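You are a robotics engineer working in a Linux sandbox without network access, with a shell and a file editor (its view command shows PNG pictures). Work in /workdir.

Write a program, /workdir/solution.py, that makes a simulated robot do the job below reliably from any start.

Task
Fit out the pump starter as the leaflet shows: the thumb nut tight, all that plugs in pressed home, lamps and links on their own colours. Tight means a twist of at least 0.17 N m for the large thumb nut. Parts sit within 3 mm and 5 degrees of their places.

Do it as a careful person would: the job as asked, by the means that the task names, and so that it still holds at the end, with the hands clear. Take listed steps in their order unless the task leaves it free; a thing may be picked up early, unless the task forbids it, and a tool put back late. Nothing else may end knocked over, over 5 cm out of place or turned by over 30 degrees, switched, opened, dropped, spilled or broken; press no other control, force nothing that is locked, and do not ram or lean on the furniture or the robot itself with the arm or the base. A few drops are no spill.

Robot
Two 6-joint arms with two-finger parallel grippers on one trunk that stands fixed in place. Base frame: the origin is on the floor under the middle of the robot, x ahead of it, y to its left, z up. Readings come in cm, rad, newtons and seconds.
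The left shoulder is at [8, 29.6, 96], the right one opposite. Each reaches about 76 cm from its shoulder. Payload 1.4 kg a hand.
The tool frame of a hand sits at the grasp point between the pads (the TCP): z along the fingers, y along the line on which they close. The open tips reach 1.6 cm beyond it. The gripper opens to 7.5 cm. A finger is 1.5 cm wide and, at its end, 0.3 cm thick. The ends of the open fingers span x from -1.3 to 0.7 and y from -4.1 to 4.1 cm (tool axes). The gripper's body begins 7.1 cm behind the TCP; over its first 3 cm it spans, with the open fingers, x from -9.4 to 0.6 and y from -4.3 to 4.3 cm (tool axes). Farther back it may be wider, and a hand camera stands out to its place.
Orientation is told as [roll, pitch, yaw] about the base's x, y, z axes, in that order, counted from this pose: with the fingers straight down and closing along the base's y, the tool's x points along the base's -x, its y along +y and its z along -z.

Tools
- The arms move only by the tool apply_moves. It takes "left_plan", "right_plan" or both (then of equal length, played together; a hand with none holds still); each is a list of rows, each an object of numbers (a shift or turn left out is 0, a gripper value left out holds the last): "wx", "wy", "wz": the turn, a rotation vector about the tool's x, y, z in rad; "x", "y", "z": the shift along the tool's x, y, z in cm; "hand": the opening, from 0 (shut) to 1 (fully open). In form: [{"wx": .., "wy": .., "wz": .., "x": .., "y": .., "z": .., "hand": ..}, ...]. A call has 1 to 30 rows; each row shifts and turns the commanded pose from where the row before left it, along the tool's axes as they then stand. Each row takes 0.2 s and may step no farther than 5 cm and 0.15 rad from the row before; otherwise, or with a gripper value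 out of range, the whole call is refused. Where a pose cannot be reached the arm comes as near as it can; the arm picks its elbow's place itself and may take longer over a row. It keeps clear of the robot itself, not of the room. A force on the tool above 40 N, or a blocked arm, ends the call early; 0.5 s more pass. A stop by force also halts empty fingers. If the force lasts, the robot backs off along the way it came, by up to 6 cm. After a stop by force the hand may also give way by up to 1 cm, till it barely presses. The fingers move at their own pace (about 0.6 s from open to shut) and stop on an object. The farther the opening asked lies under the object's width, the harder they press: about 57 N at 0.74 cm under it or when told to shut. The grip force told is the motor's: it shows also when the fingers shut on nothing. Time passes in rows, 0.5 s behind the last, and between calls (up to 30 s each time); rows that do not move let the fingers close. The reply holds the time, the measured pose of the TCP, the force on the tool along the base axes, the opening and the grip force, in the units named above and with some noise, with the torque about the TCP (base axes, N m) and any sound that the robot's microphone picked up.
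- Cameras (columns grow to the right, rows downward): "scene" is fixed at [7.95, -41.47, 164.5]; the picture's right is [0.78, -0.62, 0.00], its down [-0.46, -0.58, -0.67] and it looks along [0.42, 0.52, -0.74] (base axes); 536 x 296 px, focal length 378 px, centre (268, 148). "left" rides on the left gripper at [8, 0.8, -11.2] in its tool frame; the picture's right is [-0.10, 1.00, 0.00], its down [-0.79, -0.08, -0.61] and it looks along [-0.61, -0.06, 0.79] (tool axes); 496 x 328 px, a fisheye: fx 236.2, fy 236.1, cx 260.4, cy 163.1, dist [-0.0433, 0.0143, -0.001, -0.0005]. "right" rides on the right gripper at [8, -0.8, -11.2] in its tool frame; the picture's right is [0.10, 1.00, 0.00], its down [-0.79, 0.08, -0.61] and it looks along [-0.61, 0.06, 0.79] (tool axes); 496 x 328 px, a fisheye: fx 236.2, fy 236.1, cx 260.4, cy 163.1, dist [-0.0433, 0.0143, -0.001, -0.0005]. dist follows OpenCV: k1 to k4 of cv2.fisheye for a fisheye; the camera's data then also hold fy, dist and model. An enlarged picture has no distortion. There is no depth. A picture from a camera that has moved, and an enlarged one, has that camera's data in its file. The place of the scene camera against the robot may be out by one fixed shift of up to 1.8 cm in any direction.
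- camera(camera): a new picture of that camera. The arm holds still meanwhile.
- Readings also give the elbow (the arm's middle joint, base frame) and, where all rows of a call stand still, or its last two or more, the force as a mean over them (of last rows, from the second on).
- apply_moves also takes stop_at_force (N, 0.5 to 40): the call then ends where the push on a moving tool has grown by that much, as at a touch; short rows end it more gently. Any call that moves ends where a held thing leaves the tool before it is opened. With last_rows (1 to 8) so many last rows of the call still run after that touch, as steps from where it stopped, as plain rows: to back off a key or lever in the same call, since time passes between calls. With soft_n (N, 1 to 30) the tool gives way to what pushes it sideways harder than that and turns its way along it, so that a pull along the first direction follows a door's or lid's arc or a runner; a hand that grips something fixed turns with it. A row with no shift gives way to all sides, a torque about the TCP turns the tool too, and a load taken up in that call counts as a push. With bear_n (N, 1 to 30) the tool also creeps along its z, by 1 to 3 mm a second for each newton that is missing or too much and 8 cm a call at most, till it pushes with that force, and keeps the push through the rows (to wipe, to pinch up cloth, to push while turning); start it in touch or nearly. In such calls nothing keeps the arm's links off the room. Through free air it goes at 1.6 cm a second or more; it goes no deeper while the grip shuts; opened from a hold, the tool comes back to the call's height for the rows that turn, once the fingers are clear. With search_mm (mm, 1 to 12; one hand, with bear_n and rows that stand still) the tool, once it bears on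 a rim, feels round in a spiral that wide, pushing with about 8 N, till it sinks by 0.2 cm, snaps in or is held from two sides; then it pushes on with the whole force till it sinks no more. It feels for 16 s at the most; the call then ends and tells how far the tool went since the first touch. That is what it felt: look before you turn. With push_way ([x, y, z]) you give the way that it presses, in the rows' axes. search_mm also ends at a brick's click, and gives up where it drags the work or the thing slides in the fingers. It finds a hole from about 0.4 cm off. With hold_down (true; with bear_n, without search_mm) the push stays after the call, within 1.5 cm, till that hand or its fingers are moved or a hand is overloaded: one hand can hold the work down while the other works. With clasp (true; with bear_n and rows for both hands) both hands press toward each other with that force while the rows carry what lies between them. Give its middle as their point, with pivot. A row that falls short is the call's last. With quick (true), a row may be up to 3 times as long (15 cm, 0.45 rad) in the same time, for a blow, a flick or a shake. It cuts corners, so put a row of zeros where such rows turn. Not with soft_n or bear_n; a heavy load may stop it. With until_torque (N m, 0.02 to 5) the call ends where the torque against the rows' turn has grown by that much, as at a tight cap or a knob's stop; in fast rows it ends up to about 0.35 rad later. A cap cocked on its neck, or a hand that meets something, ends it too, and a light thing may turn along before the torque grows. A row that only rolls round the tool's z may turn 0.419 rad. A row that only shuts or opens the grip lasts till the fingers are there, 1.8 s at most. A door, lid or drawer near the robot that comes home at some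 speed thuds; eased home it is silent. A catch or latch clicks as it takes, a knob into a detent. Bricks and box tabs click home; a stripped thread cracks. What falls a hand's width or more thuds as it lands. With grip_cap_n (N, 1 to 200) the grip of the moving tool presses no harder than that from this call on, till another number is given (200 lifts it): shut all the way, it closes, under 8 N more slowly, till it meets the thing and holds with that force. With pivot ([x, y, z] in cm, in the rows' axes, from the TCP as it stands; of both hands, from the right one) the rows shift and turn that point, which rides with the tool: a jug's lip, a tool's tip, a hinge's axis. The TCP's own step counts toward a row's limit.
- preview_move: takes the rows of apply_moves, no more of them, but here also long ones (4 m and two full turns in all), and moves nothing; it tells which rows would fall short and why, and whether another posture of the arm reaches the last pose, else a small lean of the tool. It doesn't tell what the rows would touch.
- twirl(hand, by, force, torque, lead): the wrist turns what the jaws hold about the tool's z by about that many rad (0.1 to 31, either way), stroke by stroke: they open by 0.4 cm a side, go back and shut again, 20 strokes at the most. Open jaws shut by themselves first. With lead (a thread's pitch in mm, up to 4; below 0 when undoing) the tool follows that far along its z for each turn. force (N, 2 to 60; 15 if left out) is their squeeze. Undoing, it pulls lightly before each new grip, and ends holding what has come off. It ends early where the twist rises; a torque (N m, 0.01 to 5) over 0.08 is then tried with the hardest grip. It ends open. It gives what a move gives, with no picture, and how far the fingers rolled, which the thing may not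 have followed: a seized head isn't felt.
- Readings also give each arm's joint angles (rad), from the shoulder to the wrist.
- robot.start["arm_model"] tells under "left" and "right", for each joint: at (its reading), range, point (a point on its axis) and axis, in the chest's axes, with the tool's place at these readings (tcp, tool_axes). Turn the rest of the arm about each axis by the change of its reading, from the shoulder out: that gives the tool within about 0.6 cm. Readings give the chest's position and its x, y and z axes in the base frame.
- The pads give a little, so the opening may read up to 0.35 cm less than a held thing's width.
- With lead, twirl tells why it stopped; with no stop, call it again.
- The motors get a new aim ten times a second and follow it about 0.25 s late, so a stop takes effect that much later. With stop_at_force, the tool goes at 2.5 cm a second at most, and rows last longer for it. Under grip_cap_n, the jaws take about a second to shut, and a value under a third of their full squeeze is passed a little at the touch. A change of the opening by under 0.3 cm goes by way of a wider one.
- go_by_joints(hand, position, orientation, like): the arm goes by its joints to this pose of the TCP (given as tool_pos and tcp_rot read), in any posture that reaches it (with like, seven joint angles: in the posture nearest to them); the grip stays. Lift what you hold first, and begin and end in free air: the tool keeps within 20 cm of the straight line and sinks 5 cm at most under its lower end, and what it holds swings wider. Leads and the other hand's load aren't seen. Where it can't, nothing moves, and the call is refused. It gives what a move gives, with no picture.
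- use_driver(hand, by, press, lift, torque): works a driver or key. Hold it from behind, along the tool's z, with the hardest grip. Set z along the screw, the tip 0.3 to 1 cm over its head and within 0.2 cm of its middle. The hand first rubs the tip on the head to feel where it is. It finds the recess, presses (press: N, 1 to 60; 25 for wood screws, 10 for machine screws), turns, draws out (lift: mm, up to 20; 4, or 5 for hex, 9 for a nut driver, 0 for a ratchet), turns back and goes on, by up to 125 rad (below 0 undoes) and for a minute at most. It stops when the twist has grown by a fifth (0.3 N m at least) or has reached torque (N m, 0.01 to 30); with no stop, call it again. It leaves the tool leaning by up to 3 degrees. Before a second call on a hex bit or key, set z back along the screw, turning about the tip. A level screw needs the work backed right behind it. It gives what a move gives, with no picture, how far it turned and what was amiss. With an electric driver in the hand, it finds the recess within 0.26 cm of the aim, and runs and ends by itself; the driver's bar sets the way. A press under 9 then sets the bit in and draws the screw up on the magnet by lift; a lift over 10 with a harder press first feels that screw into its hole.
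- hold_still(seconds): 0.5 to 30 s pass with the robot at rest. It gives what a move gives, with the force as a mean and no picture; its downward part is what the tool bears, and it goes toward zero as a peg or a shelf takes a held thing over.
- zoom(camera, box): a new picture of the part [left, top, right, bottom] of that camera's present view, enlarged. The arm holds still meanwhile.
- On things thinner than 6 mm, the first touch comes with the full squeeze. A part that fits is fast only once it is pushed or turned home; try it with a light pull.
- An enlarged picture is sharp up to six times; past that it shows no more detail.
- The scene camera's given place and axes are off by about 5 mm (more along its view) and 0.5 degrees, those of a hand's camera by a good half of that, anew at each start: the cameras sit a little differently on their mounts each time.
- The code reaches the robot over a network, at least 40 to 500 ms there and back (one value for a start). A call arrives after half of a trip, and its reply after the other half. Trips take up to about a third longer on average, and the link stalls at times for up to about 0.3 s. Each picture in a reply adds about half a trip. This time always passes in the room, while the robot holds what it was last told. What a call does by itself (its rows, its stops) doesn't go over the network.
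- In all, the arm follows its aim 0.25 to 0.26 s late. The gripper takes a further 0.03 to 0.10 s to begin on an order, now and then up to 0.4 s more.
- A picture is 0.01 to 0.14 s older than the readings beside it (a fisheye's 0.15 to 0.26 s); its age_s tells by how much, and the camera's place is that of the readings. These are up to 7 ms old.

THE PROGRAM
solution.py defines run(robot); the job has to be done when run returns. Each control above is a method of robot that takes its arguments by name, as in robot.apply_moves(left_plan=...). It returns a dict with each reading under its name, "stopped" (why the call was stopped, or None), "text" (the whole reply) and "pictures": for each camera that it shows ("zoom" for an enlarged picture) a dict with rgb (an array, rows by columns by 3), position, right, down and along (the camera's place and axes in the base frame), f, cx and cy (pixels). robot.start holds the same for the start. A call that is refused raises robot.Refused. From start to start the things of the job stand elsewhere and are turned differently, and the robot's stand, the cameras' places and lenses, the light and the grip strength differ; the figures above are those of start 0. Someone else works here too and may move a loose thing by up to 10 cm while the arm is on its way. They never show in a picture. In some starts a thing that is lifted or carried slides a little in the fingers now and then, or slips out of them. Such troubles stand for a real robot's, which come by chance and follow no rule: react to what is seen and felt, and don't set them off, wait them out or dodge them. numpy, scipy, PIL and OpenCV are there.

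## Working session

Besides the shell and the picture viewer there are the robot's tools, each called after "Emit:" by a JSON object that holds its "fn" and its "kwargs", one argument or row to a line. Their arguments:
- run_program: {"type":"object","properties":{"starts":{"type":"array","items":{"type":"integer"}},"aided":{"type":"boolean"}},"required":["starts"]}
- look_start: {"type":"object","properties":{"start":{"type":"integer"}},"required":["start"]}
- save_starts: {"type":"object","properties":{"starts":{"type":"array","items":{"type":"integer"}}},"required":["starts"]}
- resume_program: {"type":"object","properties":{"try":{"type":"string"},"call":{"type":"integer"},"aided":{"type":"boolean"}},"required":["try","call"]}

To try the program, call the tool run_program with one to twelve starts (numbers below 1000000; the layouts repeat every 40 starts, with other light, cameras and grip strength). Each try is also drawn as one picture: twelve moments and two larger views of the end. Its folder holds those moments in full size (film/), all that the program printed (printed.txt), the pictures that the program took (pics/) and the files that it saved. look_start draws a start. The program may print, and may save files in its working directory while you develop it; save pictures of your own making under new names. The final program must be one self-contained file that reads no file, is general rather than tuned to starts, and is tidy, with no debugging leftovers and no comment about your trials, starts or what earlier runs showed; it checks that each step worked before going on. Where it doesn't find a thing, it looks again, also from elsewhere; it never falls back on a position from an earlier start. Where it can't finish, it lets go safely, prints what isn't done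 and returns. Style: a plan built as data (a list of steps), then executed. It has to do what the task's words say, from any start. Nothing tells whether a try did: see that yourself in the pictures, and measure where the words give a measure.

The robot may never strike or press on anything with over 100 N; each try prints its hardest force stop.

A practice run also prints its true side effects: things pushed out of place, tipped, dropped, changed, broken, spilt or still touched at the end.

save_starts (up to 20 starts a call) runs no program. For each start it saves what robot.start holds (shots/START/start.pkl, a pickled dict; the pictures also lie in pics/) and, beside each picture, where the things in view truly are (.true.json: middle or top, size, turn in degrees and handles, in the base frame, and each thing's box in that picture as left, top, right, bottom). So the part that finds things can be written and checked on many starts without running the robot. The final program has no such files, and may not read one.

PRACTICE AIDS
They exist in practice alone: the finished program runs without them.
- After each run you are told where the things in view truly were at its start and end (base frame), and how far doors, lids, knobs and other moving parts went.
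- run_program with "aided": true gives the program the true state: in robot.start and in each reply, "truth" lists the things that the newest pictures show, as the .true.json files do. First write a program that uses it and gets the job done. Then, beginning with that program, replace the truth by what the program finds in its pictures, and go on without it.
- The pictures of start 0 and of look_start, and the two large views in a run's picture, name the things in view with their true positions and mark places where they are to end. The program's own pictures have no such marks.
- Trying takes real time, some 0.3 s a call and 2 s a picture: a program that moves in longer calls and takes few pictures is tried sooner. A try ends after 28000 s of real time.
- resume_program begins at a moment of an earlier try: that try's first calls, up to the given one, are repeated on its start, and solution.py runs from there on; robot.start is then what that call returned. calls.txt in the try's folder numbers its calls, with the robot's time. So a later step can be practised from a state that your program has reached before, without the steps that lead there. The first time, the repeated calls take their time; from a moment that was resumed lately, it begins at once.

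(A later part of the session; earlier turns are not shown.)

```bash
cd /workdir && cat src/h_plan.py src/g_bench.py
```

```text
# ---------------------------------------------------------------- room to move, and ways to hold a part

def skin(body, spacing):
    """Points all over the body's solids, about `spacing` apart."""
    found = []
    for solid in body.solids:
        for corners in solid.points[ConvexHull(solid.points).simplices]:
            count = math.ceil(norm(corners - np.roll(corners, 1, 0), axis=1).max() / spacing * 2)
            low, high = np.triu_indices(count + 1)
            found.append(np.c_[low, high - low, count - high] / count @ corners)
    points = np.concatenate(found)
    return points[np.unique((points / spacing).round(), axis=0, return_index=True)[1]]


def gripper_probes():
    """Points on the gripper: x, y, z, 1, the share of the opening by which they move, and a margin."""
    fingers, bulk = (np.r_[points_of(body, np.eye(4)), skin(body, spacing)]
                     for body, spacing in ((fingers_at(0), 0.8), (PALM, 1.9)))
    bulk = np.r_[bulk, skin(CAMERA_STALK, 1.9)]
    probes = np.r_[np.c_[fingers, np.ones(len(fingers)), np.sign(fingers[:, 1]) / 2, np.clip(-0.1 * fingers[:, 2], 0, 1)],
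                   np.c_[bulk, np.tile([1, 0, 0.8], (len(bulk), 1))]]
    probes[:, 5] += 0.12 * np.maximum(-1.7 - probes[:, 0], 0)
    return probes


PROBES = gripper_probes()
LINE_OF_SIGHT = np.linspace([8, 0, -11.2, 1, 0, 0], [2.2, 0, 0.2, 1, 0, 0], 14)


def probe_places(tools, widths, probes=PROBES):
    frames = np.concatenate([tools[:, :3], tools[:, :3, 1:2] * np.reshape(widths, (-1, 1, 1))], 2)
    return (np.float32(frames).reshape(-1, 5) @ np.float32(probes[:, :5]).T).reshape(len(tools), 3, -1).transpose(0, 2, 1)


class Terrain:
    """The height of whatever stands on the table, grown sideways by several radii, and tool poses to shun."""
    RADII = (0.0, 0.2, 0.4, 0.8, 1.2, 2.0)

    def __init__(self, ground, things, shunned=()):
        self.shunned = shunned
        heights = np.array(ground, np.float32)
        for thing in things:
            for solid in thing.body.solids:
                points = carry(thing.pose, solid.points)
                slim = np.ptp(points[:, :2], axis=0).max() < 0.45 and np.ptp(points[:, 2]) > 2
                flat = (points[:, None, :2] + ring_of(0, 0, solid.bevel + 0.3 * slim, 8)).reshape(-1, 2)
                outline = cv2.convexHull(((flat - GRID_ORIGIN)[:, ::-1] * 16 / CELL).astype(np.int32))
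                patch = cv2.fillConvexPoly(np.zeros(GRID_SHAPE, np.uint8), outline, 1, shift=4)
                heights[patch > 0] = np.maximum(heights[patch > 0], points[:, 2].max() + solid.bevel)
        self.layers = np.dstack([cv2.dilate(heights, disc(radius)) for radius in self.RADII])

    def clearance(self, tools, widths, probes=PROBES):
        """For each tool pose, how far the probes stay from everything; below zero where they cut in."""
        gaps = []
        for first in range(0, len(tools), 500):
            points = probe_places(tools[first:first + 500], np.broadcast_to(widths, len(tools))[first:first + 500], probes)
            above = points[..., 2:] - self.layers[cells_of(points)]
            aside = np.hypot(np.maximum(above[..., 1:], 0), np.float32(self.RADII[1:]) - CELL / 2)
            aside[above[..., 1:] >= above[..., :-1]] = np.inf
            gaps.append((np.minimum(above[..., 0], aside.min(-1)) - probes[:, 5]).min(1))
        return np.concatenate(gaps)


Grasps = namedtuple("Grasps", "tools widths costs")


@functools.cache
def grasps_of(part):
    """All tool poses in the part's frame at which only the pads touch it."""
    found = []
    for pinch in part.pinches:
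        for axis in [pinch.axis] if part.is_round else [pinch.axis, -pinch.axis]:
            down = unit(axis * axis[2] - UP)
            for angle in np.arange(-180, 180, 5) * DEG:
                rotation = np.c_[np.cross(axis, down), axis, down] @ turn([0, angle, 0])
                found += [(pose(rotation, pinch.centre - rotation[:, 2] * (FINGER_END - depth)), pinch.width,
                           pinch.cost + 0.6 * (max(pinch.depths) - depth)) for depth in pinch.depths]
    tools, widths, costs = map(np.array, zip(*found))
    free = np.ones((3, len(tools)), bool)
    for row, sink in zip(free, (0, 0.12, 0.3)):
        for chunk in np.array_split(np.arange(len(tools)), len(tools) // 50):
            points = probe_places(raised(tools[chunk], -sink), widths[chunk] + 0.1 + sink)
            row[chunk] = (np.min([solid.gap(points) for solid in part.body.solids], 0) > 0.3 * PROBES[:, 5] - 0.03).all(1)
    usable = free[0] & free[1]
    return Grasps(tools[usable], widths[usable], (costs + 0.5 * ~free[2])[usable])


def present_grasp(part):
    return Grasps(inv(part.local)[None], np.array([part.holder.width]), np.zeros(1))


@functools.cache
def resting_poses(part):
    """The ways in which the part lies safely on a level plane, its middle above the origin."""
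    points = np.concatenate([(solid.points[:, None] + solid.bevel * np.r_[np.eye(3), -np.eye(3)]).reshape(-1, 3)
                             for solid in part.body.solids])
    sizes = [ConvexHull(solid.points).volume for solid in part.body.solids]
    middle = np.average([solid.centre for solid in part.body.solids], 0, sizes)
    planes, found = ConvexHull(points).equations, []
    for plane in sorted(planes, key=lambda plane: -(plane[:3] @ middle + plane[3])):
        normal, height = plane[:3], -(plane[:3] @ middle + plane[3])
        rotation = Rotation.align_vectors([-UP], [normal])[0].as_matrix()
        same = (abs(normal[2] - other[2]) < 0.3 if part.is_round else normal @ other > 0.9 for other, _ in found)
        if any(same):
            continue
        lying = (points - middle) @ rotation.T
        tipped = turn(ring_of(0, 0, 18 * DEG, 12) @ np.eye(2, 3))[:, 2] @ lying.T
        if (-tipped.min(1) > height - 0.01).all():
            found.append((normal, pose(rotation, height * UP - rotation @ middle)))
    return [frame for _, frame in found]


def lying_poses(part, headings):
    """The resting poses, turned to so many headings where that makes a difference."""
    return [spin @ rest for rest in resting_poses(part)
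            for spin in yaws(1 if part.is_round and abs(rest[2, 2]) > 0.99 else headings)]


def strain(hand, tools, margin=0.0):
    """How awkward each true tool pose is for the arm; inf beyond its reach, less a margin from 0 to 1."""
    reach, spare = hand.arm.slack(hand.errors.reads(tools, 2))
    cost = 6 * np.exp(-np.maximum(reach, 0) / 1.3) + 2 * np.exp(-8 * np.maximum(spare, 0))
    return np.where((reach > 0.5 * margin) & (spare > 0.06 * margin), cost, np.inf)


def stance_costs(hand, terrain, tools, openings, lift, margin):
    """The cost of working at each tool pose, with each of its openings, coming down from `lift` above it."""
    tilts = np.arccos(np.clip(-tools[:, 2, 2], -1, 1))
    costs = np.where(tilts < 75 * DEG, (tilts / (60 * DEG)) ** 2, np.inf)
    for height in (0, lift):
        alive = np.isfinite(costs)
        if alive.any():
            costs[alive] += strain(hand, raised(tools[alive], height), margin) / 2
    gaps, least = np.where(np.isfinite(costs), np.inf, -1), 0.15 * margin - 0.1
    for widths in openings:
        alive = gaps > least
        if alive.any():
            gaps[alive] = np.minimum(gaps[alive], terrain.clearance(tools[alive], widths[alive]))
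    costs += np.where(gaps > least, 4 * np.maximum(0.8 - gaps, 0) ** 2, np.inf)
    alive = np.isfinite(costs)
    if alive.any():
        costs[alive] += np.clip(0.3 - 0.5 * terrain.clearance(tools[alive], 0, LINE_OF_SIGHT), 0, 1)
    for shunned in terrain.shunned:
        turned = np.sum((tools[:, :3, :3] - shunned[:3, :3]) ** 2, (1, 2)) / 2
        costs += 3 * np.exp(-turned / (20 * DEG) ** 2) * (norm(tools[:, :3, 3] - shunned[:3, 3], axis=1) < 4)
    return costs


def best_stances(hand, terrain, frame, turns, grasps, lift, margin, wanted=True):
    """For each wanted grasp of a part at this pose: the cost of the best stance, and which spin gives it."""
    angles, wider, costs = np.transpose(turns)
    level_enough = wider[:, None] * np.abs(grasps.tools[:, 2, 1]) < 0.08
    spin, grasp = np.nonzero(level_enough & wanted)
    costs = np.where(level_enough & wanted, costs[:, None], np.inf)
    if len(spin):
        tools = frame @ np.array([upright(0, 0, 0, angle) for angle in angles])[spin] @ grasps.tools[grasp]
        openings = [grasps.widths[grasp] + share * (1.0 + wider[spin]) for share in ((1, 0.6, 0.2) if wider.any() else (1,))]
        costs[spin, grasp] += stance_costs(hand, terrain, tools, openings, lift, margin)
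    return costs.min(0), costs.argmin(0)


Stroke = namedtuple("Stroke", "cost hand grasp places")


def best_stroke(hand, terrain, seat, grasps, margin):
    """The easiest way to turn a round part clockwise in its seat, by a quarter turn if there is room for that."""
    places = seat @ np.array(yaws(36))
    tools = (places[:, None] @ grasps.tools).reshape(-1, 4, 4)
    costs = stance_costs(hand, terrain, tools, [np.tile(grasps.widths + 1.8, 36)], 1.5, margin)
    costs = costs.reshape(36, -1) + grasps.costs
    strokes = []
    for length in (10, 7, 4):
        total = np.mean([np.roll(costs, k, 0) for k in range(length)], 0) + 10 - length
        first, best = np.unravel_index(total.argmin(), total.shape)
        strokes.append(Stroke(total.min(), hand, grasps.tools[best], places[first - np.arange(length)]))
    return min(strokes, key=lambda stroke: stroke.cost)


Move = namedtuple("Move", "cost hand stance swivel width opening")
Stop = namedtuple("Stop", "place lift onward")


class Route:
    """Finds the grasps that take a part to its seat, if need be by way of places where it is taken anew."""
    REGRASP, MOST_CHANGES = 1.5, 3

    def __init__(self, part, hands, terrain, seat, stopovers):
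        self.part, self.hands, self.terrain, self.stopovers = part, hands, terrain, stopovers
        self.grasps = grasps_of(part)
        self.stops = [Stop(seat, part.travel, 0.0)]
        self.margin, self.changes = 1.0, 0

    def stances(self, frame, turns, lift, wanted):
        """Costs and spins, with a row for each hand and a column for each grasp."""
        wanted = np.broadcast_to(wanted, (len(self.hands), len(self.grasps.costs)))
        found = [best_stances(hand, self.terrain, frame, turns, self.grasps, lift, self.margin, row)
                 for hand, row in zip(self.hands, wanted)]
        return [np.array(field) for field in zip(*found)]

    def onward(self, wanted=True):
        return self.grasps.costs + np.min([self.stances(stop.place, self.part.set_down, stop.lift + 1.5, wanted)[0]
                                           + stop.onward for stop in self.stops], 0)

    def deepen(self):
        """Allows for one more change of grasp; tells whether it did."""
        if self.changes == self.MOST_CHANGES:
            return False
        onward = self.onward()
        costs = [(self.stances(place, self.part.take_up, 3.0, np.isfinite(onward))[0] + onward).min()
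                 for place in self.stopovers]
        self.stops[1:] = [Stop(place, 0.0, cost + self.REGRASP)
                          for place, cost in zip(self.stopovers, costs) if np.isfinite(cost)]
        self.changes += 1
        return True

    def taking(self):
        """How to take the part from where it lies, with room to spare if that can be had."""
        first, turns = self.stances(self.part.pose, self.part.take_up, 3.0, True)
        total = first + self.onward(np.isfinite(first))
        while np.isfinite(first).any() and not total.min() < (np.inf if self.changes else 4) and self.deepen():
            total = first + self.onward(np.isfinite(first))
        if not np.isfinite(total.min()):
            if self.margin < 1:
                raise Trouble("no grasp leads to its place")
            self.margin, self.changes = 0.2, 0
            return self.taking()
        side, best = np.unravel_index(total.argmin(), total.shape)
        spin, width = self.part.take_up[turns[side, best]], self.grasps.widths[best]
        swivel = upright(0, 0, 0, spin.angle)
        return Move(total.min(), self.hands[side], swivel @ self.grasps.tools[best], swivel, width, width + 1.0 + spin.wider)

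    def best_stop(self, stops):
        """The best of these stops for the part as it sits in the fingers, and its pose there; None if none will do."""
        part = self.part
        found = [best_stances(part.holder, self.terrain, stop.place, part.set_down, present_grasp(part), stop.lift + 1.5, 0)
                 for stop in stops]
        total = [cost[0] + stop.onward for (cost, _), stop in zip(found, stops)]
        best = int(np.argmin(total))
        LOG("placing", best, total[best], len(total))  # DEV
        if not np.isfinite(total[best]):
            return None
        return stops[best], stops[best].place @ upright(0, 0, 0, part.set_down[found[best][1][0]].angle)

    def placing(self):
        """Where to put the held part: on toward its seat if possible, else back or anywhere safe."""
        found = self.best_stop(self.stops)
        while not found and self.deepen():
            found = self.best_stop(self.stops)
        found = found or self.best_stop([Stop(self.part.last_rest, 0.0, 0.0)]
                                        + [Stop(place, 0.0, 10.0) for place in self.stopovers])
        if not found:
            raise Trouble("there is no place for it as it sits in the fingers")
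        return found


def find_path(hand, terrain, target, probes):
    """Tool poses to pass through on the way to the target, clear of everything and within reach."""
    def detour(frame, lift, pull):
        return upright(*(pull * unit(hand.arm.base[:2] - frame[:2, 3])), lift) @ frame

    start, best = hand.pose, (np.inf, None)
    halfway = (start[:3, 3] + target[:3, 3]) / 2 - hand.arm.base
    heading = math.atan2(halfway[1], halfway[0])
    home = upright(*hand.arm.base[:2], 0, heading) @ pose(tool_rotation(0, 25 * DEG), (40, 0, hand.arm.base[2]))
    routes = [[target]]
    for lift, pull in itertools.product((2, 5, 9, 13), (0, 2, 5, 10)):
        highest = max(start[2, 3], target[2, 3])
        for rises in ((lift, lift), (lift - 2 + highest - start[2, 3], lift - 2 + highest - target[2, 3])):
            out, back = detour(start, rises[0], pull), detour(target, rises[1], pull)
            routes += [[out, back, target]] + [[out, home, back, target]] * (pull in (0, 5))
    wanted = np.minimum(terrain.clearance(np.array([start, target]), hand.width, probes) - 0.2, 2.0)
    for route in routes:
        tools = np.array([step for pair in zip([start, *route], route) for step in between(*pair, 1.5, 0.12)])
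        way = np.cumsum(norm(np.diff(np.r_[start[None], tools][:, :3, 3], axis=0), axis=1))
        cost = 0.02 * way[-1] + 0.005 * len(tools) + 0.1 * len(route)
        if cost < best[0]:
            cost += strain(hand, tools).mean() / 2
        if cost < best[0]:
            room = np.minimum(2.0, np.minimum(wanted[0] + 0.25 * way, wanted[1] + 0.25 * (way[-1] - way)))
            cost += 3 * np.maximum(room - terrain.clearance(tools, hand.width, probes), 0).max()
        if cost < best[0]:
            best = cost, route
    if best[1] is None:
        raise Trouble("the arm has no way there")
    LOG("path", hand.side, len(best[1]), round(best[0], 2))  # DEV
    return best[1]


# ---------------------------------------------------------------- what is where

CELL = 0.2
GRID_ORIGIN = np.array([5.0, -60.0])
GRID_SHAPE = (500, 600)
GOOD_FIT = 0.5
LOOKOUTS = [("left", 34, 20, 0), ("right", 34, -10, 0), ("left", 38, 26, 15), ("right", 40, -16, -5),
            ("left", 40, 12, -12), ("right", 38, -4, 15), ("left", 30, 16, 0), ("right", 30, -14, -15)]


def cells_of(points):
    cells = ((points[..., :2] - GRID_ORIGIN) / CELL + 0.5).astype(np.int32)
    return np.clip(cells[..., 0], 0, GRID_SHAPE[0] - 1), np.clip(cells[..., 1], 0, GRID_SHAPE[1] - 1)


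def disc(radius):
    size = 2 * round(radius / CELL) + 1
    return cv2.getStructuringElement(cv2.MORPH_ELLIPSE, (size, size))


def opened(cells, radius):
    """The cells without their specks and slivers."""
    return cv2.morphologyEx(cells.astype(np.uint8), cv2.MORPH_OPEN, disc(radius))


def levelled(frame, like):
    """The frame set down the way that `like` rests, keeping its own place and heading."""
    change = frame[:3, :3] @ like[:3, :3].T
    heading = math.atan2(change[1, 0] - change[0, 1], change[0, 0] + change[1, 1])
    return pose(turn([0, 0, heading]) @ like[:3, :3], np.r_[frame[:2, 3], like[2, 3]])


def points_of(body, frame):
    return carry(frame, np.concatenate([solid.points for solid in body.solids]))


def ball_of(body, frame, margin):
    """The middle of a body at this pose, and a radius that takes it in with a margin."""
    points = points_of(body, frame)
    middle = (points.min(0) + points.max(0)) / 2
    return middle, norm(points - middle, axis=1).max() + margin


class Bench:
    """The things on the table as last seen, and the ways of seeing them."""

    def __init__(self, robot):
        self.things = make_kit()
        self.board = self.things["board"]
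        self.hands = {side: Hand(robot, side) for side in ("left", "right")}
        self.table_votes = np.full(GRID_SHAPE, -1, np.float32)
        self.ground = np.zeros(GRID_SHAPE, np.float32)
        self.shunned = []

    @property
    def level(self):
        return self.board.local[2, 3]

    def riders(self, thing):
        return [other for other in self.things.values() if other.holder is thing]

    def assembly(self, thing):
        return joined(thing.body, *(moved(rider.body, rider.local) for rider in self.riders(thing)))

    def known(self, *without):
        return [thing for thing in self.things.values() if thing not in without and thing.pose is not None]

    def terrain(self, *without):
        standing = [thing for thing in self.known(*without) if not isinstance(thing.holder, Hand)]
        return Terrain(self.ground, standing, self.shunned)

    def nearest_base(self, frame):
        """The board, block or rest that is nearest to being under this pose."""
        spot = np.r_[frame[:2, 3], self.level + 0.65]
        return min((thing for thing in self.known() if not isinstance(thing, Part)),
                   key=lambda base: base.body.solids[0].gap(carry(inv(base.pose), spot)))

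    def lodge(self, part, frame):
        """Notes that a part lies at this pose: flat on the table, or else on the nearest base."""
        flat = any(norm(frame[2, 2:] - raised(rest, self.level)[2, 2:]) < 0.05 for rest in resting_poses(part))
        part.holder = None if flat else self.nearest_base(frame)
        part.local = frame if flat else inv(part.holder.pose) @ frame

    def lose(self, part):
        """Notes that a part may now lie anywhere, and any way up."""
        if not isinstance(part.holder, Hand) and part.pose is not None:
            part.last_rest = part.pose
        part.holder = part.local = None
        part.astray, part.set_down = True, spins(part.folds)

    def surroundings(self, hand, *without):
        """Whatever else the hand's camera may see, with poses in the camera frame."""
        cam_room = inv(hand.camera)
        return [(thing.body, cam_room @ thing.pose) for thing in self.known(*without)] + hand.gripper_view()

    def fit(self, hand, picture, thing, guess, shift, angle, strides=COARSE):
        """Fits a thing, with all that is on it, near a pose in the room; the doubts count along the room's axes."""
        doubt = doubt_about(pose(guess[:3, :3].T), shift, angle)
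        return fit_surely(picture, self.assembly(thing), inv(hand.camera) @ guess, doubt,
                          self.surroundings(hand, thing, *self.riders(thing)), strides)

    def accept(self, hand, thing, fit, like, expected=False):
        """Places a thing that rests like the given pose, and learns from it where the hand truly is."""
        seen = levelled(hand.camera @ fit.pose, like)
        change = difference(seen, like)
        expected = expected and norm(change[:2]) < 2.5 and abs(change[5]) < 6 * DEG
        shift, yaw = (5.0, 1.0) if not expected else (0.0, 0.0) if thing is self.board else (0.5, 3 * DEG)
        doubt = 4 * fit.doubt + doubt_about(pose(seen[:3, :3].T), [shift, shift, 0.03], [0.1 * DEG, 0.1 * DEG, yaw])
        lever = adjoint(hand.mount @ fit.pose)
        hand.errors.learn(hand.read, (like if expected else seen) @ inv(hand.mount @ fit.pose), lever @ doubt @ lever.T)
        if shift:
            thing.local = levelled(hand.camera @ fit.pose, like)

    def track(self, hand, picture, thing, shift=0.6, angle=2 * DEG):
        """Measures a thing that stands about where it was; tells whether it is there."""
        for strides in (COARSE, (16, 12, 8) + COARSE):
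            fit = self.fit(hand, picture, thing, thing.local, [shift, shift, 0.6 * shift], [angle, angle, 2 * angle], strides)
            LOG("track", hand.side, thing.name, round(fit.quality, 2), fit.count, difference(thing.local, hand.camera @ fit.pose))  # DEV
            SHOW([picture], self.assembly(thing), fit, self.surroundings(hand, thing, *self.riders(thing)), thing.name)  # DEV
            if fit.quality > GOOD_FIT and fit.count > 12:
                self.accept(hand, thing, fit, thing.local, True)
                return True
            shift *= 2
        return False

    def prominence(self, hand, picture, thing):
        """How many samples of a thing's edges should show in the picture; none if most of it is out of sight."""
        body, frame = self.assembly(thing), inv(hand.camera) @ thing.pose
        count = len(visible_edges(picture, body, frame, self.surroundings(hand, thing, *self.riders(thing))).points)
        whole = len(body_edges(body, inv(frame)[:3, 3], 7.0 / picture.f).points)
        return count if count > 20 and count > min(0.6 * whole, 0.15 * whole + 90) else 0

    def review(self, hand, picture):
        """Measures again all that should show in the picture, and looks for what is not where it was."""
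        placed = [thing for thing in self.things.values() if thing.holder is None and thing.local is not None]
        for count, thing in sorted(((self.prominence(hand, picture, t), t) for t in placed), key=lambda item: -item[0]):
            if count and not self.track(hand, picture, thing) and thing is not self.board:
                thing.local = None
        for thing in self.missing():
            (self.search_astray if thing.astray else self.search)(hand, picture, thing)

    def missing(self):
        return [thing for thing in self.things.values() if thing.holder is None and thing.local is None]

    def search(self, hand, picture, thing):
        """Looks for an upright thing anywhere on the table in one picture; tells whether it was found."""
        body = self.assembly(thing)
        hidden = covered(picture, self.surroundings(hand, thing, *self.riders(thing)), 0.15)
        rests = yaws(1 if thing.is_round else int(18 + 3.5 * radius_of(body)))
        unsure = not hand.errors.sightings
        levels = [self.level] if self.board.local is not None else hand.arm.base[2] - np.arange(13, 32, 6)
        guesses = [guess for level in levels
                   for guess in search_ground(picture, hand.camera, body, rests, lambda _: level, hidden, hidden)]
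        guesses = sorted(guesses, key=lambda guess: -guess[0])[:4]
        shift, angle = (2.5, 5 * DEG) if unsure else ([1, 1, 0.3], np.array([0.7, 0.7, 8]) * DEG)
        fits = [(self.fit(hand, picture, thing, guess, shift, angle, (4, 3, 2, 2, 1, 1)), score, guess)
                for score, guess in guesses if score > 0.5]
        LOG("search", hand.side, thing.name, [(round(float(s), 2), round(float(f.quality), 2), f.count, g[:3, 3].round(1).tolist()) for f, s, g in fits])  # DEV
        fits = [entry for entry in fits if entry[0].quality > GOOD_FIT and entry[0].count > 8]
        if not fits:
            return False
        fit, _, guess = max(fits, key=lambda entry: entry[0].quality + entry[1])
        if thing.name == "strap rest" and guess[0, 0] < 0:
            fit, guess = fit._replace(pose=fit.pose @ yaws(2)[1]), guess @ yaws(2)[1]
        SHOW([picture], body, fit, self.surroundings(hand, thing, *self.riders(thing)), thing.name)  # DEV
        if self.board.local is None:
            seen = hand.pose @ hand.mount @ fit.pose
            tilt = turn_vector(levelled(seen, guess)[:3, :3] @ seen[:3, :3].T)
            seen = offset_by(hand.pose, np.r_[0, 0, 0, tilt]) @ hand.mount @ fit.pose
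            guess = raised(guess, seen[2, 3] - guess[2, 3])
            thing.local = levelled(seen, guess)
        if thing is self.board and unsure:
            lever = adjoint(hand.mount @ fit.pose)
            hand.errors.learn(hand.read, thing.local @ inv(hand.mount @ fit.pose), 4 * lever @ fit.doubt @ lever.T)
        else:
            self.accept(hand, thing, fit, guess)
        return True

    def search_astray(self, hand, picture, part):
        """Looks for a part in any posture, on the table and on top of other things, with a close-up of each guess."""
        others, tops = self.surroundings(hand, part), self.terrain(part).layers[..., 1]
        alike = [(Body([solid for solid in body.solids if solid.colour in colours_of(part.body)]), frame)
                 for body, frame in others]
        found = search_ground(picture, hand.camera, part.body, lying_poses(part, int(12 + 4 * radius_of(part.body))),
                              lambda places: tops[cells_of(places)], covered(picture, alike + hand.gripper_view(), 0.15),
                              covered(picture, others, 0.15), 6)
        guesses = [guess for score, guess in found if score > 0.5 and guess[2, 3] < self.level + 9]
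        guesses += [guess for guess in (part.last_rest, self.board.pose @ part.seat) if guess is not None]
        best, close_up, aimed_at = (0.6, None, None), None, np.full(3, np.inf)
        for guess in guesses:
            middle, radius = ball_of(part.body, guess, 2.5)
            if not picture.shows(picture.pixels(carry(inv(hand.camera), middle))):
                continue
            if norm(middle - aimed_at) > 2:
                close_up, aimed_at = hand.look_at(middle, radius), middle
            fit = self.fit(hand, close_up, part, guess, 0.5, 10 * DEG)
            LOG("astray", part.name, [round(float(s), 2) for s, g in found if g is guess], round(fit.quality, 2), fit.count, guess[:3, 3].round(1), guess[:3, 2].round(1), difference(guess, hand.camera @ fit.pose))  # DEV
            SHOW([close_up], part.body, fit, others, f"astray{len(LINES)}")  # DEV
            if fit.quality > best[0] and fit.count > 17:
                best = fit.quality, hand.camera @ fit.pose, guess
        _, seen, guess = best
        if seen is not None:
            self.lodge(part, levelled(seen, guess) if near(seen, levelled(seen, guess), 0.7, 12 * DEG) else seen)

    def balance(self, hand, picture):
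        """Sets the hand's colour gains by the table, which fills most of the upper part of a lookout's picture."""
        rgb = picture.smooth[:picture.size[1] // 2:3, ::3].reshape(-1, 3)
        features = colour_features(rgb) * [1, 1, 0.25]
        middle = np.median(features, 0)
        for _ in range(4):
            alike = norm(features - middle, axis=1) < 0.08
            middle = np.median(features[alike], 0) if alike.any() else middle
        hand.gain = TABLE_RGB / np.median(rgb[alike] if alike.any() else rgb, 0)
        picture.set_gain(hand.gain)

    def map_table(self, hand, picture):
        """Notes which cells show as table top or as known things, and which as something else."""
        grid = np.stack(np.meshgrid(*map(np.arange, GRID_SHAPE), indexing="ij"), -1) * CELL + GRID_ORIGIN
        pixels = picture.pixels(carry(inv(hand.camera), np.dstack([grid, np.full(GRID_SHAPE, self.level)])))
        things = [(thing.body, inv(hand.camera) @ thing.pose) for thing in self.known()]
        votes = sample(np.maximum(picture.material(TABLE, 2.0), covered(picture, things, 0.2)), pixels)
        self.table_votes = np.maximum(self.table_votes, np.where(picture.shows(pixels), votes, -1))
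        self.ground = self.level + self.strange_heights()

    def table_area(self):
        """The cells inside the outline of all that was seen as table top."""
        bare = opened(self.table_votes > 0.5, 1.0)
        outline = max(cv2.findContours(bare, cv2.RETR_EXTERNAL, cv2.CHAIN_APPROX_SIMPLE)[0], key=cv2.contourArea)
        return cv2.fillConvexPoly(np.zeros_like(bare), cv2.convexHull(outline), 1)

    def strange_heights(self):
        """How high unknown things may stand: as heaps on the table, as walls past its far and side edges."""
        strange, table = (self.table_votes >= 0) & (self.table_votes < 0.5), self.table_area()
        heaps = 2 * CELL * cv2.distanceTransform(opened(strange & (table > 0), 2.0), cv2.DIST_L2, 3)
        open_side = np.maximum.accumulate(cv2.dilate(table, disc(1.0))[::-1])[::-1]
        return np.maximum(np.minimum(heaps, 20), 80 * opened(strange & (open_side == 0), 1.5))

    def take_stock(self, hand):
        """From a lookout: measures the board and whatever else is in view."""
        picture = hand.look(np.array([0, -0.18, 1.0]), 120)
        if not hand.errors.sightings:
            self.balance(hand, picture)
            if not self.search(hand, picture, self.board):
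                return
        self.review(hand, picture)
        self.map_table(hand, picture)
```

```bash
cd /workdir && cat src/c_kit.py src/f_hand.py
```

```text
# ---------------------------------------------------------------- the kit and the gripper

PIN_LENGTH = 0.9
SOCKET_TOP = 2.46
TRAY_TOP = 1.4
PLATE_TOP = 1.19
CAP_HEIGHT = 6.6
STRAP_THICKNESS = 0.6
STUD = (4.6, 4.6)
STUD_TOP = 9.3
ROUND = 36

Pinch = namedtuple("Pinch", "centre axis width depths cost", defaults=[0.0])
Spin = namedtuple("Spin", "angle wider cost", defaults=[0.0, 0.0])


class Thing:
    """A rigid thing; `local` is its pose on its holder, or in the room if it stands on the table."""
    folds, astray = 1, False

    def __init__(self, name, body, holder=None, local=None):
        self.name, self.body, self.holder, self.local = name, body, holder, local

    @property
    def is_round(self):
        return self.folds == ROUND

    @property
    def pose(self):
        if self.holder is None:
            return self.local
        outer = self.holder.pose
        return None if outer is None else outer @ self.local


class Part(Thing):
    """A thing to fit: `seat` is its place on the board, and it begins to engage `travel` above that.

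    It looks the same in `folds` turns about its own axis.
    """

    def __init__(self, name, body, seat, travel, pinches, folds, holder=None, local=None):
        super().__init__(name, body, holder, local)
        self.seat, self.travel, self.pinches, self.folds = seat, travel, pinches, folds
        self.set_down = self.take_up = spins(folds if self.is_round else 1)
        self.doubt = self.held_width = self.last_rest = None
        self.is_plug = seat[2, 3] == SOCKET_TOP
        self.snapped = self.home = False


def spins(count):
    return [Spin(2 * math.pi * k / count) for k in range(count)]


def is_long(thing):
    return isinstance(thing, Part) and radius_of(thing.body) > 4


def pins(places, radius):
    return [drum(x, y, radius, -PIN_LENGTH, 0.1, BRASS, 0.04) for x, y in places]


def make_capacitor(name, y, radius, colour):
    can = with_glossy_top(drum(0, 0, radius, 0, CAP_HEIGHT, colour, 0.14))
    body = Body([can, drum(0, 0, 0.34, 6.4, 7.3, SHINY, 0.1)], [circle_mark(0, 0, CAP_HEIGHT - 0.02, radius - 0.07)])
    pinches = [Pinch((0, 0, z), LEFT, 2 * radius, (1.1,), cost) for z, cost in ((5.0, 0.0), (5.6, 0.4))]
    return Part(name, body, upright(STUD[0], y, PLATE_TOP), 1.8, pinches, ROUND)


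def make_strap(rest):
    rim = block(0, 0, 2.13, 8.73, 0, 1, WHITE, 0.0, 0.6).points[:20, :2]
    face = [Mark(at_height(rim, STRAP_THICKNESS - 0.02), UP, WHITE)]
    face += [circle_mark(0, y, STRAP_THICKNESS, radius) for y, radius in ((-3.2, 0.55), (0, 0.43), (3.2, 0.55))]
    body = Body([block(0, 0, 2.2, 8.8, 0, STRAP_THICKNESS, SHINY, 0.065, 0.64)], face)
    body = joined(body, moved(Body([], face), pose(FINGERS_DOWN, STRAP_THICKNESS * UP)))
    pinches = [Pinch((0, 0, 0.3), turn([0, lean, 0]) @ AHEAD, 2.2 * math.cos(lean) + 0.6 * abs(math.sin(lean)),
                     np.array([0.3, 0.5, 0.7]) + 0.6 * abs(math.sin(lean)), (lean / (25 * DEG)) ** 2)
               for lean in np.array([-25, -20, -15, -8, 0, 8, 15, 20, 25]) * DEG]
    pinches.append(Pinch((0, 0, STRAP_THICKNESS), AHEAD, 2.2, (0.06, 0.13, 0.2), 0.5))
    seat = upright(*STUD, PLATE_TOP + CAP_HEIGHT)
    strap = Part("strap", body, seat, STUD_TOP - seat[2, 3], pinches, 2, rest, upright(0, 0, 1.7))
    # Met askew, the loose strap turns into line with the pads as they close.
    strap.take_up = [Spin(skew, 2.2 / math.cos(skew) - 2.2 + 1.5 * abs(math.tan(skew)), (skew / (30 * DEG)) ** 2)
                     for skew in np.arange(-60, 61, 10) * DEG]
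    return strap


def make_nut():
    body = Body([with_glossy_top(drum(0, 0, 1.18, 0.39, 1.4, BRASS, 0.08)), drum(0, 0, 0.87, 0, 0.44, BRASS, 0.02)],
                [circle_mark(0, 0, 1.4, 0.36), circle_mark(0, 0, 1.39, 1.14)])
    seat = upright(*STUD, PLATE_TOP + CAP_HEIGHT + STRAP_THICKNESS)
    return Part("thumb nut", body, seat, STUD_TOP - seat[2, 3],
                [Pinch((0, 0, 1.05), LEFT, 2.38, (0.3, 0.45))], ROUND)


def make_fuse(name, y, tray, slot):
    body = Body([block(0, 0, 5.0, 2.2, 0, 1.215, WHITE, 0.21), block(0, 0, 3.81, 1.61, 1.1, 3.01, WHITE, 0.31),
                 *pins([(-1.6, 0), (1.6, 0)], 0.17)])
    pinches = [Pinch((0, 0, 2.2), LEFT, 1.61, (0.4, 0.6, 0.8)), Pinch((0, 0, 2.2), AHEAD, 3.81, (0.4, 0.6), 1.0)]
    return Part(name, body, upright(3.79, y, SOCKET_TOP), PIN_LENGTH, pinches, 2,
                tray, upright(3.61, slot, TRAY_TOP))


def make_relay(name, y, tray, slot):
    label = Mark(np.array([[-1.08, -1.11, 1.18], [-1.08, 1.11, 1.18], [-1.08, 1.11, 2.81], [-1.08, -1.11, 2.81]]),
                 -AHEAD, WHITE)
    body = Body([block(0, 0, 2.2, 2.8, 0, 0.7, BLACK, 0.08), block(0, 0, 2.16, 2.73, 0.45, 3.52, ORANGE, 0.25),
                 *pins([(x, y) for x in (-0.55, 0.55) for y in (-0.8, 0.8)], 0.14)], [label])
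    pinches = [Pinch((0, 0, 2.3), axis, width, (0.9,)) for axis, width in ((LEFT, 2.73), (AHEAD, 2.16))]
    return Part(name, body, upright(-1.6, y, SOCKET_TOP), PIN_LENGTH, pinches, 1,
                tray, upright(-4.2, slot, TRAY_TOP))


def make_lamp(name, colour, y, tray, slot):
    dome = lathe(0, 0, [(0.77, 0.8), (0.77, 2.0), (0.665, 2.43), (0.43, 2.575)], colour)
    body = Body([drum(0, 0, 0.9, 0, 0.8, SHINY, 0.05), dome, *pins([(0, 0)], 0.4)])
    return Part(name, body, upright(-2.19, y, SOCKET_TOP), PIN_LENGTH,
                [Pinch((0, 0, 1.65), LEFT, 1.54, (0.35, 0.5, 0.65))], ROUND, tray, upright(3.0, slot, TRAY_TOP))


def make_link(name, colour, y, tray, slot):
    body = Body([block(0, 0, 1.18, 3.0, 0, 1.2, colour, 0.14), block(0, 0, 1.14, 2.17, 1.1, 2.41, colour, 0.18),
                 *pins([(0, -0.95), (0, 0.95)], 0.2)])
    pinches = [Pinch((0, 0, 1.6), AHEAD, 1.16, (0.6, 0.8)), Pinch((0, 0, 0.85), LEFT, 3.0, (0.15, 0.3, 0.45), 0.3)]
    return Part(name, body, upright(-5.9, y, SOCKET_TOP), PIN_LENGTH, pinches, 2,
                tray, upright(-3.0, slot, TRAY_TOP))


def make_kit():
    """The board, the trays and the parts, by name."""
    fuse_block = Thing("fuse block", Body([block(0, 0, 15.0, 11.2, 0, TRAY_TOP, WOOD, 0.11, 0.27)]))
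    lamp_block = Thing("lamp block", Body([block(0, 0, 10.4, 14.0, 0, TRAY_TOP, WOOD, 0.11, 0.27)]))
    rest = Thing("strap rest", Body([block(0, 0, 4.83, 9.97, 0, 0.68, WOOD, 0.02, 0.17),
                                     *(block(0, y, 4.58, 0.82, 0.58, 1.7, WOOD, 0.08) for y in (-1.7, 1.7))]))
    fuses = [make_fuse("first fuse carrier", -4.2, fuse_block, -2.8),
             make_fuse("second fuse carrier", -8.6, fuse_block, 2.8)]
    relays = [make_relay("first relay", 3.2, fuse_block, -2.8), make_relay("second relay", 8.4, fuse_block, 2.8)]
    lamps = [make_lamp("green lamp", GREEN, -9.39, lamp_block, 4.4),
             make_lamp("yellow lamp", YELLOW, -5.49, lamp_block, -4.4),
             make_lamp("red lamp", RED, -1.59, lamp_block, 0.0)]
    links = [make_link("blue link", BLUE, -4.19, lamp_block, 0.0),
             make_link("yellow link", YELLOW, 1.01, lamp_block, 4.6),
             make_link("red link", RED, 6.2, lamp_block, -4.6)]
    solids = [block(0, 0, 15.6, 23.58, 0.61, PLATE_TOP, PLATE, 0.14, 0.7),
              drum(STUD[0], 7.8, 2.27, 1.16, 3.0, BLACK, 0.12), drum(STUD[0], 1.4, 2.025, 1.16, 3.0, BLACK, 0.12),
              drum(*STUD, 0.29, PLATE_TOP, STUD_TOP, SHINY, 0.1)]
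    solids += [block(*p.seat[:2, 3], 5.73, 2.58, 1.16, SOCKET_TOP, WHITE, 0.125) for p in fuses]
    solids += [block(*p.seat[:2, 3], 2.55, 3.15, 1.16, SOCKET_TOP, BLACK, 0.125) for p in relays]
    solids += [drum(*p.seat[:2, 3], 1.23, 1.16, SOCKET_TOP, p.body.solids[1].colour, 0.125) for p in lamps]
    solids += [block(*p.seat[:2, 3], 1.67, 3.56, 1.16, SOCKET_TOP, p.body.solids[0].colour, 0.125) for p in links]
    things = [Thing("board", Body(solids)), fuse_block, lamp_block, rest,
              make_capacitor("start capacitor", 7.8, 1.99, BLACK), make_capacitor("run capacitor", 1.4, 1.75, WHITE),
              make_strap(rest), make_nut(), *fuses, *relays, *lamps, *links]
    return {thing.name: thing for thing in things}


FINGER_END = 1.56
FINGER_TIP = [(0.48, 0.05, 1.51), (0.48, 0.25, 1.51), (-0.55, 0.05, 1.51), (-0.55, 0.25, 1.51)]
FINGER_KINK = [(0.51, 0.06, -1.21), (0.51, 0.72, -1.21), (-1.66, 0.04, 0.27), (-1.66, 0.29, 0.27)]
FINGER_ROOT = [(0.52, 0.35, -4.5), (0.52, 2.09, -4.5), (-5.96, 0.32, -4.5), (-5.96, 1.27, -4.5)]
FINGER_BASE = [(0.52, 0.45, -7.1), (0.52, 2.9, -7.1), (-8.4, 0.45, -7.1), (-8.4, 2.9, -7.1)]
PALM = Body([block(-4.4, 0, 10.0, 9.6, -10.1, -7.1, BLACK), drum(-4.4, 0, 3.6, -21.0, -10.1, BLACK)])
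CAMERA_STALK = Body([Solid(np.r_[block(8.4, 0, 2.6, 4.2, -13.2, -10.4, BLACK).points,
                                 block(-1, 0, 2.0, 3.0, -18.5, -16.0, BLACK).points], BLACK)])


def fingers_at(width):
    """Both fingers in the tool frame; their outline is exact near the tips only."""
    pieces = [(FINGER_TIP + FINGER_KINK, True), (FINGER_KINK + FINGER_ROOT, True), (FINGER_ROOT + FINGER_BASE, False)]
    return Body([Solid((np.array(points) + [0, width / 2, 0]) * [1, side, 1], BLACK, 0.05, outlined)
                 for side in (1, -1) for points, outlined in pieces])


# ---------------------------------------------------------------- one hand: moves and pictures

FULL_OPENING = 7.5
STEADY_REACH = 3.0
ROW_KEYS = ("x", "y", "z", "wx", "wy", "wz")


def row_of(six):
    return dict(zip(ROW_KEYS, map(float, six)))


class Hand:
    """Moves one tool by true poses, and takes pictures with its camera."""

    def __init__(self, robot, side):
        self.robot, self.side = robot, side
        self.arm = Arm(robot.start, side)
        self.errors = PoseErrors(self.arm)
        self.lens, self.snaps = robot.start["pictures"][side], 0
        self.note(robot.start)
        self.mount = self.told_mount = inv(self.read) @ camera_pose(self.lens)
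        self.aim, self.gain = self.read, np.ones(3)
        self.parked = self.still = False

    def note(self, reply):
        self.reply = reply
        self.snaps += "snap" in reply["text"]
        self.read, self.width = read_pose(reply, self.side), reply[self.side + "_width"]

    @property
    def pose(self):
        return self.errors.true(self.read)

    @property
    def camera(self):
        return self.pose @ self.mount

    @property  # DEV
    def force(self):  # DEV
        return np.array(self.reply.get(self.side + "_mean force", self.reply[self.side + "_force"]))  # DEV

    def reading_for(self, target):
        return self.errors.reads(target[None])[0]

    def play(self, rows, **options):
        """Plays rows, 30 to a call; returns why it was stopped, if it was."""
        self.parked = self.still = False
        if self.arm.slack(self.read[None])[0][0] < STEADY_REACH:
            rows = rows + [{}] * 3
        for first in range(0, len(rows), 30):
            self.note(self.robot.apply_moves(**{self.side + "_plan": rows[first:first + 30]}, **options))
            if self.reply["stopped"]:
                self.aim = self.read
                return self.reply["stopped"]
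            for row in rows[first:first + 30]:
                self.aim = self.aim @ nudge([row.get(key, 0.0) for key in ROW_KEYS])
        return None

    def aim_at(self, aims, **options):
        aims = [step for pair in zip([self.aim, *aims], aims) for step in between(*pair, 4.0, 0.14)]
        return self.play([row_of(six_of(inv(pair[0]) @ pair[1])) for pair in zip([self.aim, *aims], aims)], **options)

    def shift(self, six, step=1.0, **options):
        """Moves the aim by a shift and a rotation vector, both along the room's axes."""
        return self.aim_at(between(self.aim, offset_by(self.aim, six), step, 0.12), **options)

    def move(self, target, step=1.0, **options):
        return self.shift(difference(self.read, self.reading_for(target)), step, **options)

    def follow(self, route):
        """Passes through the poses, resting a moment at each so as not to cut the corners."""
        tools = [tool for pair in zip([self.pose, *route], route) for tool in between(*pair, 2.5, 0.12) + [pair[1]]]
        lead = difference(self.read, self.aim)
        return self.aim_at(offset_by(self.errors.reads(np.array(tools)), np.linspace(lead, 0 * lead, len(tools))))

    def settle(self, target, sideways=0.05, height=0.12, angle=0.6 * DEG, tries=12):
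        """Creeps up on the target against the joints' friction; tells whether it got within the bounds."""
        goal, start, asked = self.reading_for(target), self.read, np.zeros(6)
        for _ in range(tries):
            error = difference(self.read, goal)
            if norm(error[:2]) < sideways and abs(error[2]) < height and norm(error[3:]) < angle:
                return True
            if norm((asked - difference(start, self.read))[:3]) > 2.0:
                break
            step = error * (0.5 + 0.4 * min(1.0, norm(error[:3])))
            asked += step
            if self.shift(step):
                break
        return False

    def shoulder_way(self):
        """Where the tool goes for each cm that the shoulder alone lowers it."""
        way = self.arm.jacobians(self.read[None])[0][0, :3, 1]
        return way / -way[2]

    def swing(self, rise, step):
        """Rises or sinks by the shoulder alone, the other joints staying stuck, till it is there or is held up."""
        start, way = self.read[:3, 3], self.shoulder_way()
        for _ in range(8):
            gone = self.read[:3, 3] - start
            if gone[2] / rise >= 1 or rise < 0 and (gone + gone[2] * way)[:2] @ unit(start - self.arm.base)[:2] > 0.12:
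                break
            self.aim_at([self.arm.bent(self.aim, np.array([0, -math.copysign(step, rise), 0, 0, 0, 0]))])

    def bear(self, base, point, force, torque=(0, 0, 0)):
        """Aims so far beyond `base`, an aim that exerts nothing, that the tool pushes with this force."""
        aim = self.arm.bent(base, self.arm.give(self.read, point, force, torque))
        return self.aim_at(between(self.aim, aim, 1.2, 0.05))

    def ease(self, lead):
        """Stops pushing where the tool now is."""
        self.bear(offset_by(self.read, lead), self.read[:3, 3], 0 * UP)

    def wring(self, tools, lead, force):
        """Leads the tool through these poses, bearing down; returns the torque about the vertical at the end."""
        bases = offset_by(self.errors.reads(np.array(tools)), np.tile(lead, (len(tools), 1)))
        self.aim_at([self.arm.bent(base, self.arm.give(base, base[:3, 3], -force * UP)) for base in bases])
        return self.reply[self.side + "_torque"][2]

    def rest(self):
        """Waits till the arm has stopped swinging."""
        for _ in range(0 if self.still else 5):
            before = self.read
            self.note(self.robot.hold_still(seconds=0.5))
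            self.still = norm(difference(before, self.read)[:3]) < 0.08
            if self.still:
                break

    def open_to(self, width, squeeze=200):
        self.play([{"hand": float(np.clip(width / FULL_OPENING, 0, 1))}], grip_cap_n=squeeze)

    def look(self, point, half):
        """An enlarged picture about a point of the camera frame, `half` pixels of the lens to each side."""
        lens, sideways = self.lens, max(norm(point[:2]), 1e-6)
        angle = math.atan2(sideways, point[2])
        bent = angle * (1 + sum(k * angle ** (2 * n + 2) for n, k in enumerate(lens["dist"])))
        middle = np.array([lens["cx"], lens["cy"]]) + lens["f"] * bent * np.asarray(point[:2]) / sideways
        middle = np.clip(middle, half, np.array(lens["rgb"].shape[1::-1]) - half)
        box = [int(value) for value in np.r_[middle - half, middle + half]]
        self.rest()
        return Picture(self.robot.zoom(camera=self.side, box=box)["pictures"]["zoom"], self.gain)

    def look_at(self, place, radius):
        """A picture that takes in a ball of this radius about a place in the room."""
        point = carry(inv(self.camera), place)
        return self.look(point, np.clip(self.lens["f"] * math.atan2(radius, norm(point)), 45, 160))

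    def look_round(self, thing, margin):
        return self.look_at(*ball_of(thing.body, thing.pose, margin))

    def gripper_view(self):
        """The gripper's bodies with their poses in the camera frame."""
        return [(fingers_at(self.width), inv(self.mount)), (PALM, inv(self.mount))]

    def find_mount(self):
        """Measures from the fingertips how the camera really sits on the gripper."""
        doubt = doubt_about(self.mount, 0.3, 0.3 * DEG)
        for width, half in ((FULL_OPENING, 85), (3.0, 48)):
            self.open_to(width)
            picture = self.look(carry(inv(self.mount), (0, 0, 0.3)), half)
            fit = fit_pose(picture, fingers_at(self.width), inv(self.mount), doubt, strides=(8, 6, 4, 2, 1, 1))
            LOG("mount", self.side, round(fit.quality, 2), fit.count, six_of(inv(self.told_mount) @ inv(fit.pose)))  # DEV
            if fit.quality > 0.45:
                self.mount, doubt = inv(fit.pose), 4 * fit.doubt + doubt_about(np.eye(4), 0.02, 0.03 * DEG)
        self.open_to(FULL_OPENING)
```

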